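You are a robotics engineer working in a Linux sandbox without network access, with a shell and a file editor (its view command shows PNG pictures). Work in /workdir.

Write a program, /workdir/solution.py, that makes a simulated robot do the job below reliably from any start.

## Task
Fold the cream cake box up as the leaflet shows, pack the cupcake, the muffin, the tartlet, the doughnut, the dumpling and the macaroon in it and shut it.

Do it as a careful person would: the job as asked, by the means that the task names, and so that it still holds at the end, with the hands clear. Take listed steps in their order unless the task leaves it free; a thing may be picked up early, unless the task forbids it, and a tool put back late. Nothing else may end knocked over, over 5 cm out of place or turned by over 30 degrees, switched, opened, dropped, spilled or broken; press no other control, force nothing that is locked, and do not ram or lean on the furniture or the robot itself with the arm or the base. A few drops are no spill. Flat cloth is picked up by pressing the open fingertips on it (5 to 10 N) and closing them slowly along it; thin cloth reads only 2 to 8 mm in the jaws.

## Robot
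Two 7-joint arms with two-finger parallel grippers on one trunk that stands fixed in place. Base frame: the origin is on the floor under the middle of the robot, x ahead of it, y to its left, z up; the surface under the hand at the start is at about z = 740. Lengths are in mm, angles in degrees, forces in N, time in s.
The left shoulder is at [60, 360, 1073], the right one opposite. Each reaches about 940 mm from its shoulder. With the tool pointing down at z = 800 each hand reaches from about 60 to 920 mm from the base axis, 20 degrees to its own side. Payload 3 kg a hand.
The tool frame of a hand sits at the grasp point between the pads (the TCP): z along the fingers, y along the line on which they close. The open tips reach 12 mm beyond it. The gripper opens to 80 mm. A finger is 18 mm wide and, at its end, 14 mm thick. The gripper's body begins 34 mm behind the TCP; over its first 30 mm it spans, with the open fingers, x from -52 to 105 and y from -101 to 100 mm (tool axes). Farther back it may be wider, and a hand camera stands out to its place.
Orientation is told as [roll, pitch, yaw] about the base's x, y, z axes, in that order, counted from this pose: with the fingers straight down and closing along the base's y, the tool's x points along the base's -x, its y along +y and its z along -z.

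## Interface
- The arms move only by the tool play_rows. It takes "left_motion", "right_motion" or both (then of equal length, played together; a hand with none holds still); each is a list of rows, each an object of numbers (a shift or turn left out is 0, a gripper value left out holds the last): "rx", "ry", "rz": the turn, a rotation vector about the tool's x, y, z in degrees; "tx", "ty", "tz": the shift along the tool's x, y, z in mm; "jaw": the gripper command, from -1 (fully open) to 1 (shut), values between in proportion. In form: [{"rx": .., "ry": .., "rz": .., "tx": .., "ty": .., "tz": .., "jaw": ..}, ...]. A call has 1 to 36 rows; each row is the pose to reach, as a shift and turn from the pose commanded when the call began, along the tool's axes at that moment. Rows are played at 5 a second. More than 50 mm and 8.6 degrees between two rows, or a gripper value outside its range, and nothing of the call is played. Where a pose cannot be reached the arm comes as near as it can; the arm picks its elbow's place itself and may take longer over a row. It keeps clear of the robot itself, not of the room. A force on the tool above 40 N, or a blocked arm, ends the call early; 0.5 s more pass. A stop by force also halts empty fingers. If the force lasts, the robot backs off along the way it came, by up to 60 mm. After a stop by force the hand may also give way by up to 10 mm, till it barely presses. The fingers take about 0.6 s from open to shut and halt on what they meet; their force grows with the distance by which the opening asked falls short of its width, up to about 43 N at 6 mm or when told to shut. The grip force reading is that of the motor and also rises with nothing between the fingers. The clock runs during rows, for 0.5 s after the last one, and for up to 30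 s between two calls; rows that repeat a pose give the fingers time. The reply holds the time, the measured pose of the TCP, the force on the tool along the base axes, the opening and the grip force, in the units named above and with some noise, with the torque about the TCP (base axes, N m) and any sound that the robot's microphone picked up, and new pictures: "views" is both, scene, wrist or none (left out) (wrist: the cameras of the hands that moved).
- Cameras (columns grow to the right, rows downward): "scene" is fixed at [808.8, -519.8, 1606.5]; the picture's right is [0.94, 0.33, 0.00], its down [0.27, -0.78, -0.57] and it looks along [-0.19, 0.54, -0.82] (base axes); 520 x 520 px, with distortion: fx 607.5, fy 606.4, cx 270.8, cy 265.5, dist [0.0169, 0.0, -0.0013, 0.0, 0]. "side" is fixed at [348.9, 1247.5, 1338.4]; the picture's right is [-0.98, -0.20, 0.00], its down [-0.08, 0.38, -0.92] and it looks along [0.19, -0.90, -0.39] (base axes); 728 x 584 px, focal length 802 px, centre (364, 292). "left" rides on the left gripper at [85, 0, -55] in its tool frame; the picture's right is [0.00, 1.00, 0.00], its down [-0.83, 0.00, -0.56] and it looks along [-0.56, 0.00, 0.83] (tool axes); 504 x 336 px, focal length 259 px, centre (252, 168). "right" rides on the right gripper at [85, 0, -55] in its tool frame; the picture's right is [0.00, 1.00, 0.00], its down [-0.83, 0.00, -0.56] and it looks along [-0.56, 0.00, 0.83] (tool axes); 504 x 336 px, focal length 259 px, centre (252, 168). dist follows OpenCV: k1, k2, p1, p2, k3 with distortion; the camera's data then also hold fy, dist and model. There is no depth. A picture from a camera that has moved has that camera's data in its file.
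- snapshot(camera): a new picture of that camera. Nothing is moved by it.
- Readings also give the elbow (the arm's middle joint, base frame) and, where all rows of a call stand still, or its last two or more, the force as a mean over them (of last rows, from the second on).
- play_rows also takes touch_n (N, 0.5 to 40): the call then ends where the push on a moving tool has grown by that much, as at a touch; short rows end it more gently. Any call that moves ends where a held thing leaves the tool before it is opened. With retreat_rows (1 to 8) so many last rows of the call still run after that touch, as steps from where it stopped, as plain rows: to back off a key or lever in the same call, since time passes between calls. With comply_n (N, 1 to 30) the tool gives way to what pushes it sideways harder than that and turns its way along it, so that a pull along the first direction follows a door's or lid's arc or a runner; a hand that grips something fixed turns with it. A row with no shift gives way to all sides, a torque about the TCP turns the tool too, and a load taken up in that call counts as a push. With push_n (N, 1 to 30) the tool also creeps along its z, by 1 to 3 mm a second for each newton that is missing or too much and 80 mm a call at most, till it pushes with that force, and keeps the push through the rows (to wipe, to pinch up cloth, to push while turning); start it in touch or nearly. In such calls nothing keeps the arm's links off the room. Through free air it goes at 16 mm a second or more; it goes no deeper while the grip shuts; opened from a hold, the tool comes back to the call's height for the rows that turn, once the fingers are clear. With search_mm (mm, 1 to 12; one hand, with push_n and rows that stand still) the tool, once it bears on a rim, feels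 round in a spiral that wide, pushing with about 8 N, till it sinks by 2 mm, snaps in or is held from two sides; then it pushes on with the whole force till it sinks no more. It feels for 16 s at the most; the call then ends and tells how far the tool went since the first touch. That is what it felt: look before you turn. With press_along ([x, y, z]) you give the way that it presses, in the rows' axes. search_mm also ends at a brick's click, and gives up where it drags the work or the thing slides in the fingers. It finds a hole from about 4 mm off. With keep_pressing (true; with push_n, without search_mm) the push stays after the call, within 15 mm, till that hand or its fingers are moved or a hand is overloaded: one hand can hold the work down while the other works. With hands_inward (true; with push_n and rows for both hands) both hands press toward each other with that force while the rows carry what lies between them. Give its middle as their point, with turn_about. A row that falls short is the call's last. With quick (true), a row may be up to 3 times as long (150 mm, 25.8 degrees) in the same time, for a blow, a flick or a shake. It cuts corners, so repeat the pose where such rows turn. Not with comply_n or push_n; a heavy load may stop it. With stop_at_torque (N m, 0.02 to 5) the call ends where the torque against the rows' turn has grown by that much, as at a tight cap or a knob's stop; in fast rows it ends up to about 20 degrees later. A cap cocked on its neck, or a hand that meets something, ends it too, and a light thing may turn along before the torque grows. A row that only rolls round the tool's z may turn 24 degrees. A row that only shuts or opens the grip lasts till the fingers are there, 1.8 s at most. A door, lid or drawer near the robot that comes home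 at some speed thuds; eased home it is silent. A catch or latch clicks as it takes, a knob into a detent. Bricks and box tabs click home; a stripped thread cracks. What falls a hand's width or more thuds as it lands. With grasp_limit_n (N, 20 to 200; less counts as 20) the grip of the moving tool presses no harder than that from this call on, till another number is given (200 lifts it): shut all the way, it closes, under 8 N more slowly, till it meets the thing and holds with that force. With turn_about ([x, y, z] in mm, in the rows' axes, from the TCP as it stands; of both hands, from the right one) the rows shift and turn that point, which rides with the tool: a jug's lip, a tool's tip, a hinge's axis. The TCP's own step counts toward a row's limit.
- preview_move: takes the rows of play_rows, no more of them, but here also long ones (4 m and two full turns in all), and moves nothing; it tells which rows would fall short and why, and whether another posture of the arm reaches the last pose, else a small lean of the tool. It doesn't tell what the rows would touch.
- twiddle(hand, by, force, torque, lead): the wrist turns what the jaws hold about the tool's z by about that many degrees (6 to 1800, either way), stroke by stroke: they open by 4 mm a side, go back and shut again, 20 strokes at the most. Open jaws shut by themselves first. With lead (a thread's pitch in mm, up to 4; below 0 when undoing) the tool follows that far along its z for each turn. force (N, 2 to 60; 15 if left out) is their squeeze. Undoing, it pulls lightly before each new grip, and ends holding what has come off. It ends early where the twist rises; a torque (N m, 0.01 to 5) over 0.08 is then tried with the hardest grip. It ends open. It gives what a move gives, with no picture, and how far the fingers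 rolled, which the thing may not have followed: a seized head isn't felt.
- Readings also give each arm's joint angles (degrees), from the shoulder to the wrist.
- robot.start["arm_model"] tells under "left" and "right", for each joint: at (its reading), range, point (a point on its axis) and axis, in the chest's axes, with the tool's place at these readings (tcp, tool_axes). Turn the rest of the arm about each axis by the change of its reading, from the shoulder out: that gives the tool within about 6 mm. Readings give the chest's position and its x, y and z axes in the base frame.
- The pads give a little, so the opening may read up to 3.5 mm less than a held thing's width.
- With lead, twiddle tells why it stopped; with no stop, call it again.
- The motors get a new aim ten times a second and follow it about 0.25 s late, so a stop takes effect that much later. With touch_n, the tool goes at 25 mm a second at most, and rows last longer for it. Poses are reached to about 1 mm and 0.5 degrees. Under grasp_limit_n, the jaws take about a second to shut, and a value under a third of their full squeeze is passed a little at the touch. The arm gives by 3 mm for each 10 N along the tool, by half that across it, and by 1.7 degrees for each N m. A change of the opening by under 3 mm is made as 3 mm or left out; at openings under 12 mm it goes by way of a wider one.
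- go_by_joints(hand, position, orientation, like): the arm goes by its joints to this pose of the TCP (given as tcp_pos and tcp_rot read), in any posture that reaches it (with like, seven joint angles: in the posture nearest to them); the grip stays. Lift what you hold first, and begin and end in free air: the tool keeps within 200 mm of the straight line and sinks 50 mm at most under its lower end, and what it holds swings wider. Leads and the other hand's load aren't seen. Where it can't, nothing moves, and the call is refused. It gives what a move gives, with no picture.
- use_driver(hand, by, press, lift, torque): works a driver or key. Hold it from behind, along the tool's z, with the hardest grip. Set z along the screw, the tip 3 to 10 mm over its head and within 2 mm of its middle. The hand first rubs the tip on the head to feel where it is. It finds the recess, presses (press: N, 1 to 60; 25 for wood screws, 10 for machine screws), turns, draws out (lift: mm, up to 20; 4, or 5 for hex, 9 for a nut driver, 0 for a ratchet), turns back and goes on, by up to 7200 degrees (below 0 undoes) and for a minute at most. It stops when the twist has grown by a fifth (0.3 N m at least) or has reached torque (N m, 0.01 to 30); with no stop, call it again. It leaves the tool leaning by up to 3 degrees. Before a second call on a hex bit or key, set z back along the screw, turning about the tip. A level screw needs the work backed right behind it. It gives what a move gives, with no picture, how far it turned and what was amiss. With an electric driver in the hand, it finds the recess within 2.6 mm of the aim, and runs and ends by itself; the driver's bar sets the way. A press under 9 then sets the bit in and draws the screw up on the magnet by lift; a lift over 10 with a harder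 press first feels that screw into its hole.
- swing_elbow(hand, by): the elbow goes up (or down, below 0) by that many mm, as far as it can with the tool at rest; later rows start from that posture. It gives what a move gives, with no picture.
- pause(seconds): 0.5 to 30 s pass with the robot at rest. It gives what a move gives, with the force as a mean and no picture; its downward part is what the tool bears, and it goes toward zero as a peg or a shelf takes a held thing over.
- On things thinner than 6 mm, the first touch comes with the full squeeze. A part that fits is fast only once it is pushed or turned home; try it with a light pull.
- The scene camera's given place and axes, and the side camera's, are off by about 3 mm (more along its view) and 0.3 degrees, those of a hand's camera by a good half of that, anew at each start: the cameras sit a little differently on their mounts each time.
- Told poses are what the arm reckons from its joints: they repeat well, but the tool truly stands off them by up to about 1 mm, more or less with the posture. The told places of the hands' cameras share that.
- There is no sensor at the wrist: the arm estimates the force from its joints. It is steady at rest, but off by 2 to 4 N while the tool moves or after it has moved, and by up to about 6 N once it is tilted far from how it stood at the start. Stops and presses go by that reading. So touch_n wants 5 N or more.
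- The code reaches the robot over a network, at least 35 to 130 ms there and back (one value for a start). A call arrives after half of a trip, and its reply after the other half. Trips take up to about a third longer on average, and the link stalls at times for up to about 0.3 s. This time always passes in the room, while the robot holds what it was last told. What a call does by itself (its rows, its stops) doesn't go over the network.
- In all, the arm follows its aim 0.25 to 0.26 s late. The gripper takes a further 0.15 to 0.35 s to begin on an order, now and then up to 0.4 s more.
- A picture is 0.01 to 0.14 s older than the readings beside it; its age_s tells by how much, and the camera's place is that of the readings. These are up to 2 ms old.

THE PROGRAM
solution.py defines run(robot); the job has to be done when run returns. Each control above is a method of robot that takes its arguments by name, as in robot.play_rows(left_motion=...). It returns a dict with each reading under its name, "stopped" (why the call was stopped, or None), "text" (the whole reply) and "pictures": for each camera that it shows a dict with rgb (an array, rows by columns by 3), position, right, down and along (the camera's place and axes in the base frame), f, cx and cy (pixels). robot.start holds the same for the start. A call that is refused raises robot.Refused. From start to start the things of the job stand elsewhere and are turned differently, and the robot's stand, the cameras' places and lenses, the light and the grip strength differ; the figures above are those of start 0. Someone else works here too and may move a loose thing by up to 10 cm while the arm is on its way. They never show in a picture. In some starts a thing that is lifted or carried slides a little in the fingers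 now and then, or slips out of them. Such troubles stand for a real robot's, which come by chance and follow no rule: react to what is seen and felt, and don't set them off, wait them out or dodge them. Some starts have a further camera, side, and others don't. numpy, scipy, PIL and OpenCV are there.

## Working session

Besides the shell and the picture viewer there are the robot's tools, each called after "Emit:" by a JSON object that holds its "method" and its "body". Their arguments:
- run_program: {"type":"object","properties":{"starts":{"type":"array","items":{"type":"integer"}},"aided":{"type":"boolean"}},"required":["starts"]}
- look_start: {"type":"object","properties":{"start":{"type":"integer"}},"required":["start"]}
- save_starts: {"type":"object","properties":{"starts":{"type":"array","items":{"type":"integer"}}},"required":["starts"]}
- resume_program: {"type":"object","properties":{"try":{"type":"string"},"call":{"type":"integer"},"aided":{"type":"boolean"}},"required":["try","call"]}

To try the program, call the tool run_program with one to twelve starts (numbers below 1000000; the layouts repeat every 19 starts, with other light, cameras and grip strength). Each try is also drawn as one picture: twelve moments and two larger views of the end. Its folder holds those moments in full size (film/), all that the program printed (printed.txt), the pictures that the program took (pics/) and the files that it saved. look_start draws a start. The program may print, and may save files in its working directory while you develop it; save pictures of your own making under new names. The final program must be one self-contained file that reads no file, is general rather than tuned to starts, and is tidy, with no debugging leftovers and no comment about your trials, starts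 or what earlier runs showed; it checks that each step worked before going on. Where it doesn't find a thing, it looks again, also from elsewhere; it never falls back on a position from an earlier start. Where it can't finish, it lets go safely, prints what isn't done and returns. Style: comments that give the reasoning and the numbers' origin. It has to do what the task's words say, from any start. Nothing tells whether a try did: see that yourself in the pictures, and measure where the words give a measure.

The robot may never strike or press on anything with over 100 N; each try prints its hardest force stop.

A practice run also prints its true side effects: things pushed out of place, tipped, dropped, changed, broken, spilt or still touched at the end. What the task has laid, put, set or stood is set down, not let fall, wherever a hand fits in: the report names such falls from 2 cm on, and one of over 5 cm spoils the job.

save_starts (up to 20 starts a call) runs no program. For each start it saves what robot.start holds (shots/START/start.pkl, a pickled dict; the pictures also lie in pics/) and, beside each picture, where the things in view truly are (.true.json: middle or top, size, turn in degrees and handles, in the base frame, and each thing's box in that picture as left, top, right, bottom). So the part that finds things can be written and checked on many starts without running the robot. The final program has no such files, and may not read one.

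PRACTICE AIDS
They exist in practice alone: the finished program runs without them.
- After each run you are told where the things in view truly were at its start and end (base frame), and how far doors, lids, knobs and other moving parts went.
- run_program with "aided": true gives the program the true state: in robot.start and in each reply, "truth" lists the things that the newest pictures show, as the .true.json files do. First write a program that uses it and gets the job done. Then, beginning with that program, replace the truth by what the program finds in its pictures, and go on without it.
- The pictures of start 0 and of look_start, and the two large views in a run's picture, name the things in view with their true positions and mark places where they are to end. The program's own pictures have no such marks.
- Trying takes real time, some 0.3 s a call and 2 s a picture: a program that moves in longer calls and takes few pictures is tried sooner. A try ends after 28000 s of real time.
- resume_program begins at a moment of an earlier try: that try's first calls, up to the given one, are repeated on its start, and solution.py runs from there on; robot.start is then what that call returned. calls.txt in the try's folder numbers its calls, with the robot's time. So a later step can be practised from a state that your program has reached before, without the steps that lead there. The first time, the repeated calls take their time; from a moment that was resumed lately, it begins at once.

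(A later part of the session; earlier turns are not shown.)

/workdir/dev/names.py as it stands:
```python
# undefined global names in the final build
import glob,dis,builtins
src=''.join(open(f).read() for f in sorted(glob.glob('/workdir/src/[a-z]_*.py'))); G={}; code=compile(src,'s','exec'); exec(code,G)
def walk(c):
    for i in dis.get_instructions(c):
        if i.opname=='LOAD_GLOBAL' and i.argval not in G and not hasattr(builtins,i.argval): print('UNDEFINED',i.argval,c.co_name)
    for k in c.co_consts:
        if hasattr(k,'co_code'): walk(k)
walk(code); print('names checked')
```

```bash
cd /workdir && cmp solution.py dev/solution_166.py && echo same && wc -l solution.py && python3 dev/names.py; ls runs | tail -14; grep -n -i -E "open\(|pickle|truth|imwrite|\.save" solution.py | head
```

```text
same
1864 solution.py
names checked
165_start5057
165_start5061
166_start5064
166_start5065
166_start5066
166_start5067
166_start5068
166_start5069
166_start5070
166_start5071
166_start5072
166_start5073
166_start5074
166_start5075
```

```bash
cd /workdir && ls runs/166_start5066; for d in runs/166_*; do echo "$d: $(tail -1 $d/printed.txt)"; done
```

```text
calls.txt
film
film.png
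pics
printed.txt
solution.py
runs/166_start5064: The box is folded, packed and shut.
runs/166_start5065: The box is folded, packed and shut.
runs/166_start5066: The box is folded, packed and shut.
runs/166_start5067: The box is folded, packed and shut.
runs/166_start5068: The box is folded, packed and shut.
runs/166_start5069: The box is folded, packed and shut.
runs/166_start5070: The box is folded, packed and shut.
runs/166_start5071: The box is folded, packed and shut.
runs/166_start5072: The box is folded, packed and shut.
runs/166_start5073: The box is folded, packed and shut.
runs/166_start5074: The box is folded, packed and shut.
runs/166_start5075: The box is folded, packed and shut.
```

View /workdir/runs/166_start5066/film.png

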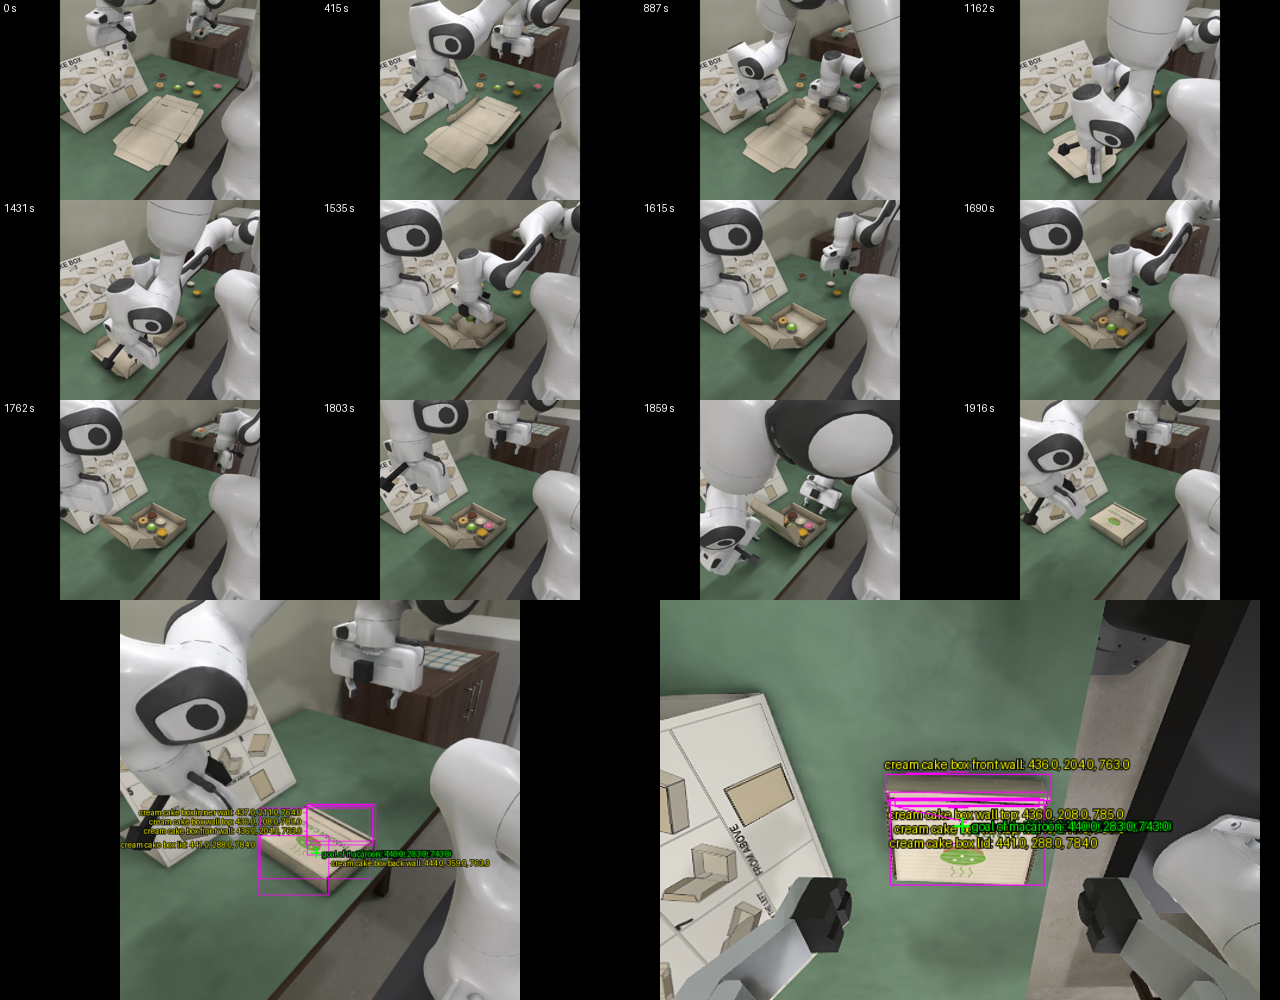

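```bash
cd /workdir && ls runs/166_start5066/film; for d in runs/166_*; do cmp $d/solution.py solution.py; done; cat runs/166_start5066/printed.txt | head -60; ls runs/166_start5066/pics | tail -6
```

```text
00_0s.png
01_415s.png
02_887s.png
03_1162s.png
04_1431s.png
05_1535s.png
06_1615s.png
07_1690s.png
08_1762s.png
09_1803s.png
10_1859s.png
11_1916s.png
Setback: stopped in row 4 (left hand): the force on the tool passed its limit at 55 N (the readings are from after the stop); the commanded pose is now the measured one
Setback: stopped in row 4 (left hand): the force on the tool passed its limit at 58 N (the readings are from after the stop); the commanded pose is now the measured one
Setback: a pose was out of reach
Setback: a pose was out of reach
Setback: a pose was out of reach
Setback: a pose was out of reach
Setback: a pose was out of reach
Setback: a pose was out of reach
Setback: a pose was out of reach
Setback: the hands found no room at the left lid wing
The box is folded, packed and shut.
994_right.json
994_right.png
997_scene.json
997_scene.png
998_right.json
998_right.png
```

```bash
cd /workdir && python3 - <<'E'
import glob
from PIL import Image, ImageDraw
ds=sorted(glob.glob('runs/166_*'))
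for name,idx in (('end',11),('packed',9)):
    W=Image.new('RGB',(4*420,3*420))
    for i,d in enumerate(ds):
        f=sorted(glob.glob(d+'/film/*.png'))[idx]
        im=Image.open(f).convert('RGB'); im.thumbnail((420,420))
        ImageDraw.Draw(im).text((4,4),d[-4:],fill=(255,255,0))
        W.paste(im,((i%4)*420,(i//4)*420))
    W.save(f'/tmp/m166_{name}.png')
E
```

```text
(no output)
```

View /tmp/m166_end.png

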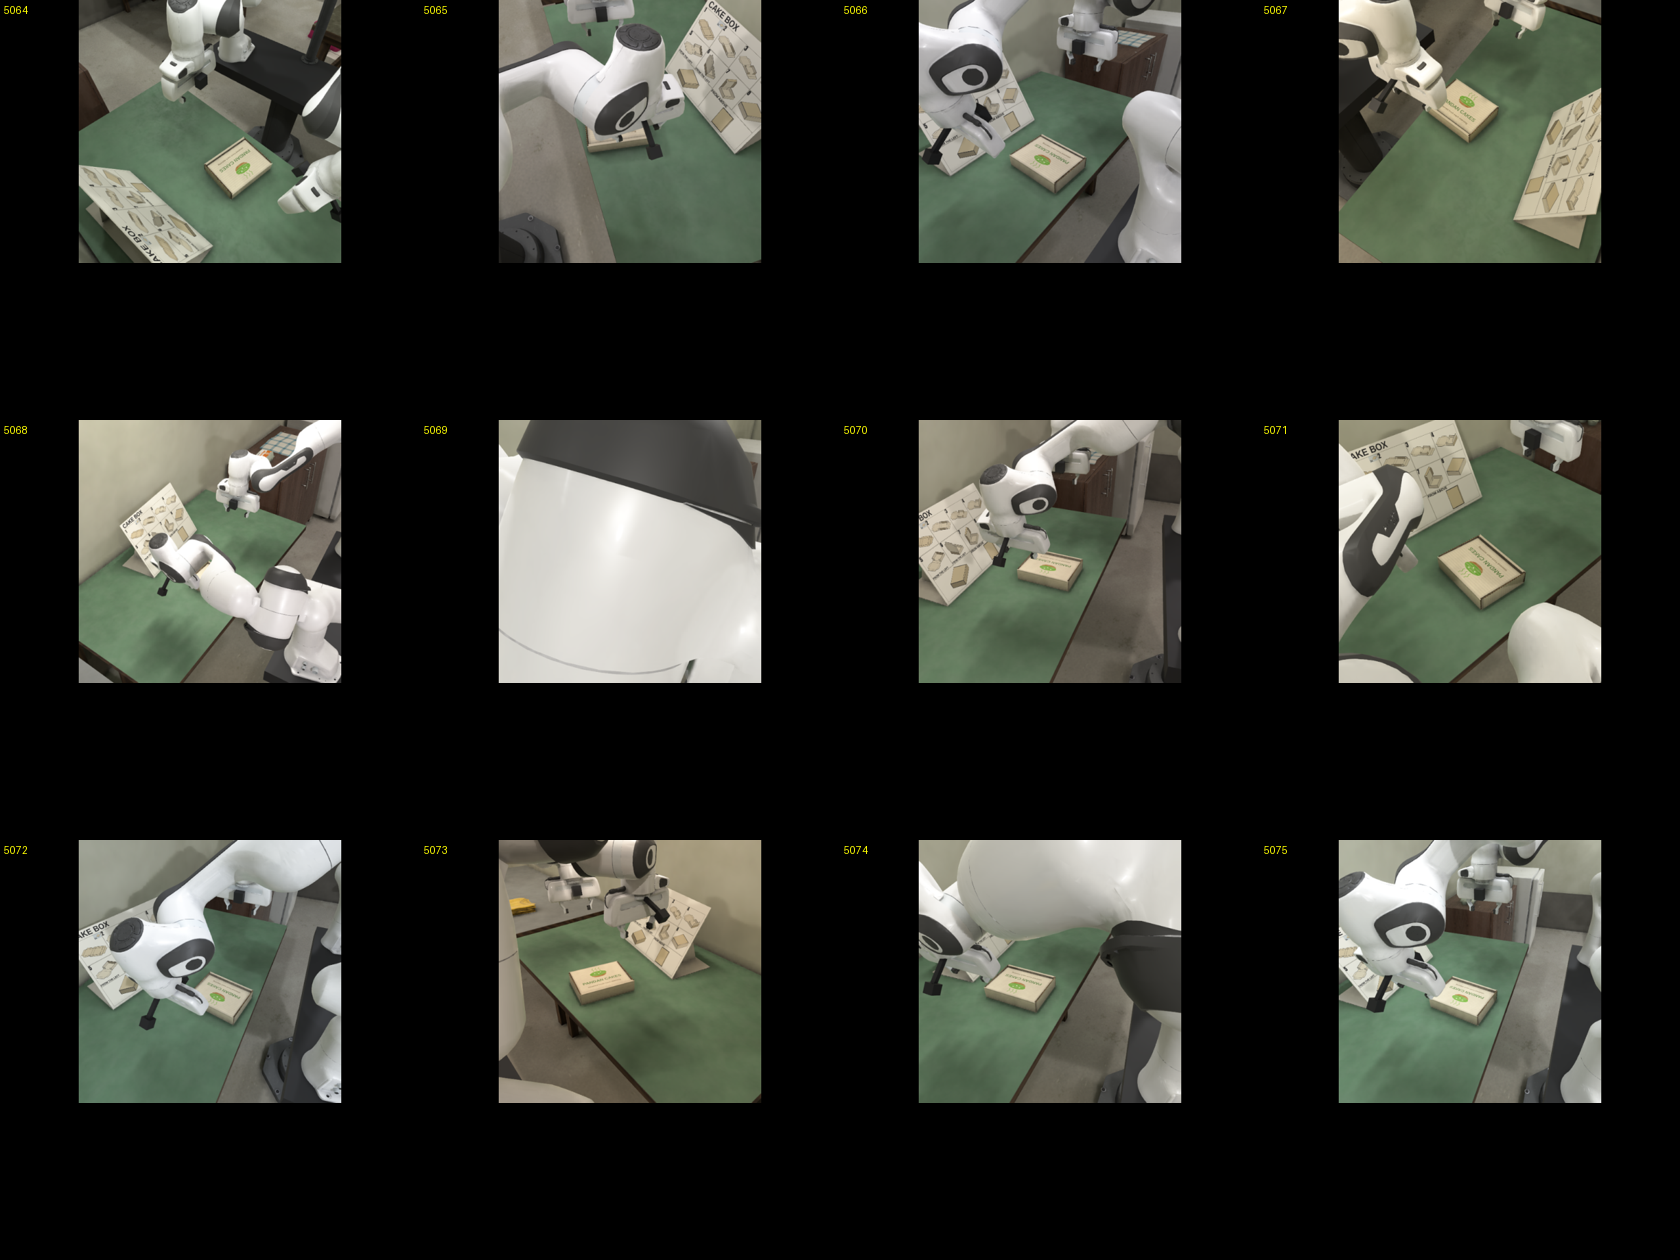

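View /tmp/m166_packed.png

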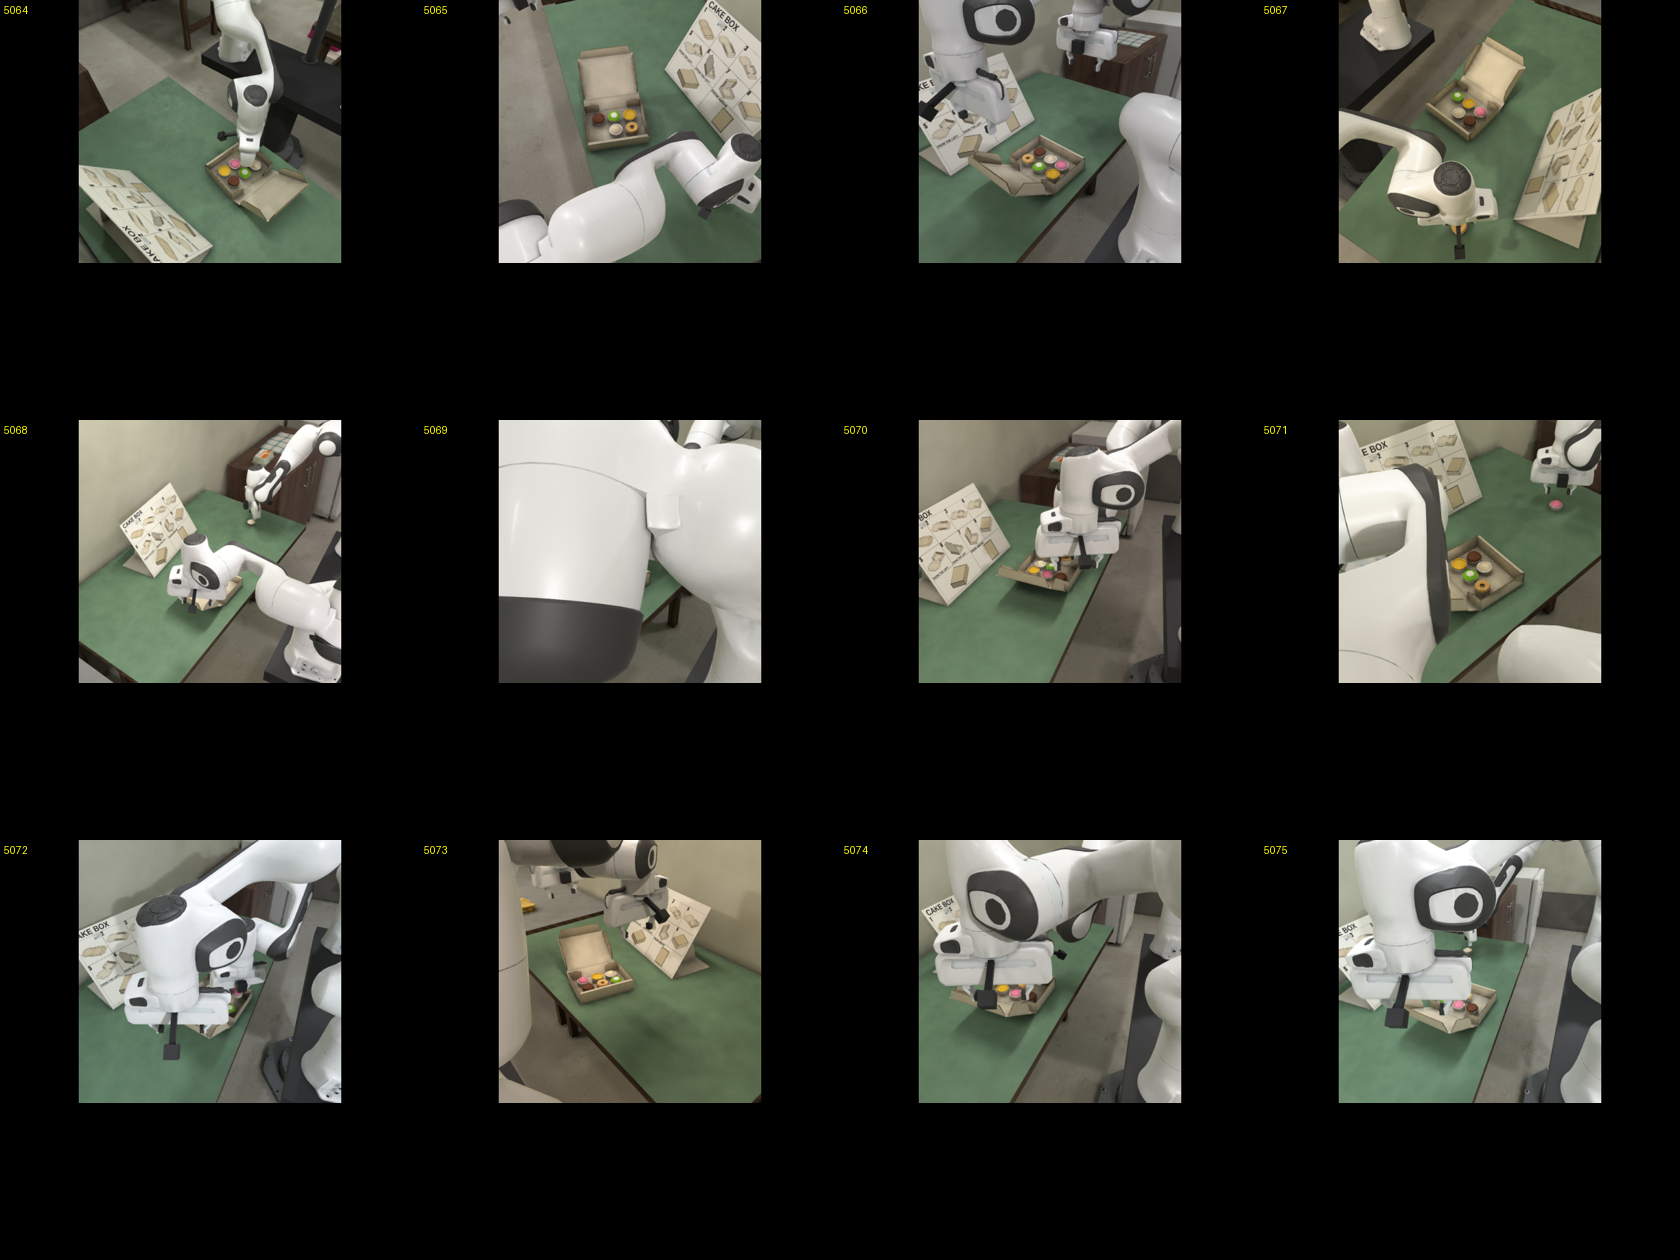

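```bash
cd /workdir && python3 - <<'E'
from PIL import Image
W=Image.new('RGB',(3*640,400))
for i,s in enumerate((5065,5068,5069)):
    im=Image.open(f'runs/166_start{s}/film.png').convert('RGB')
    W.paste(im.crop((640,600,1280,1000)),(i*640,0))
W.save('/tmp/m166_hidden.png')
E
grep -h Setback runs/166_*/printed.txt | sed -E 's/row [0-9]+/row N/' | cut -c1-100 | sort | uniq -c | sort -rn
```

```text
     12 Setback: a pose was out of reach
      4 Setback: the pastry has been moved
      3 Setback: the box seems to have been moved
      3 Setback: stopped in row N (left hand): the force on the tool passed its limit at 40 N (the readings 
      2 Setback: stopped in row N (right hand): the force on the tool passed its limit at 40 N (the readings
      1 Setback: the pastry is not in the fingers
      1 Setback: the hands found no room at the right front ear
      1 Setback: the hands found no room at the left side
      1 Setback: the hands found no room at the left lid wing
      1 Setback: the hands found no room at the left back ear
      1 Setback: the hands found no room at the front wall
      1 Setback: stopped in row N (left hand): the force on the tool passed its limit at 58 N (the readings 
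      1 Setback: stopped in row N (left hand): the force on the tool passed its limit at 55 N (the readings 
```

View /tmp/m166_hidden.png

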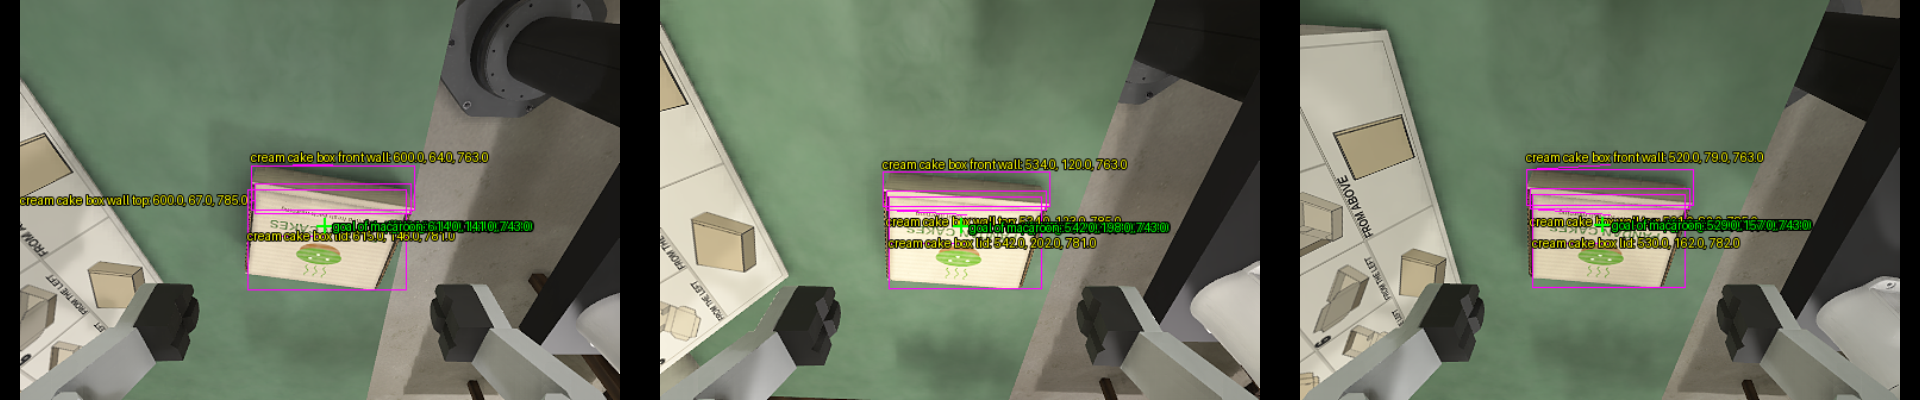

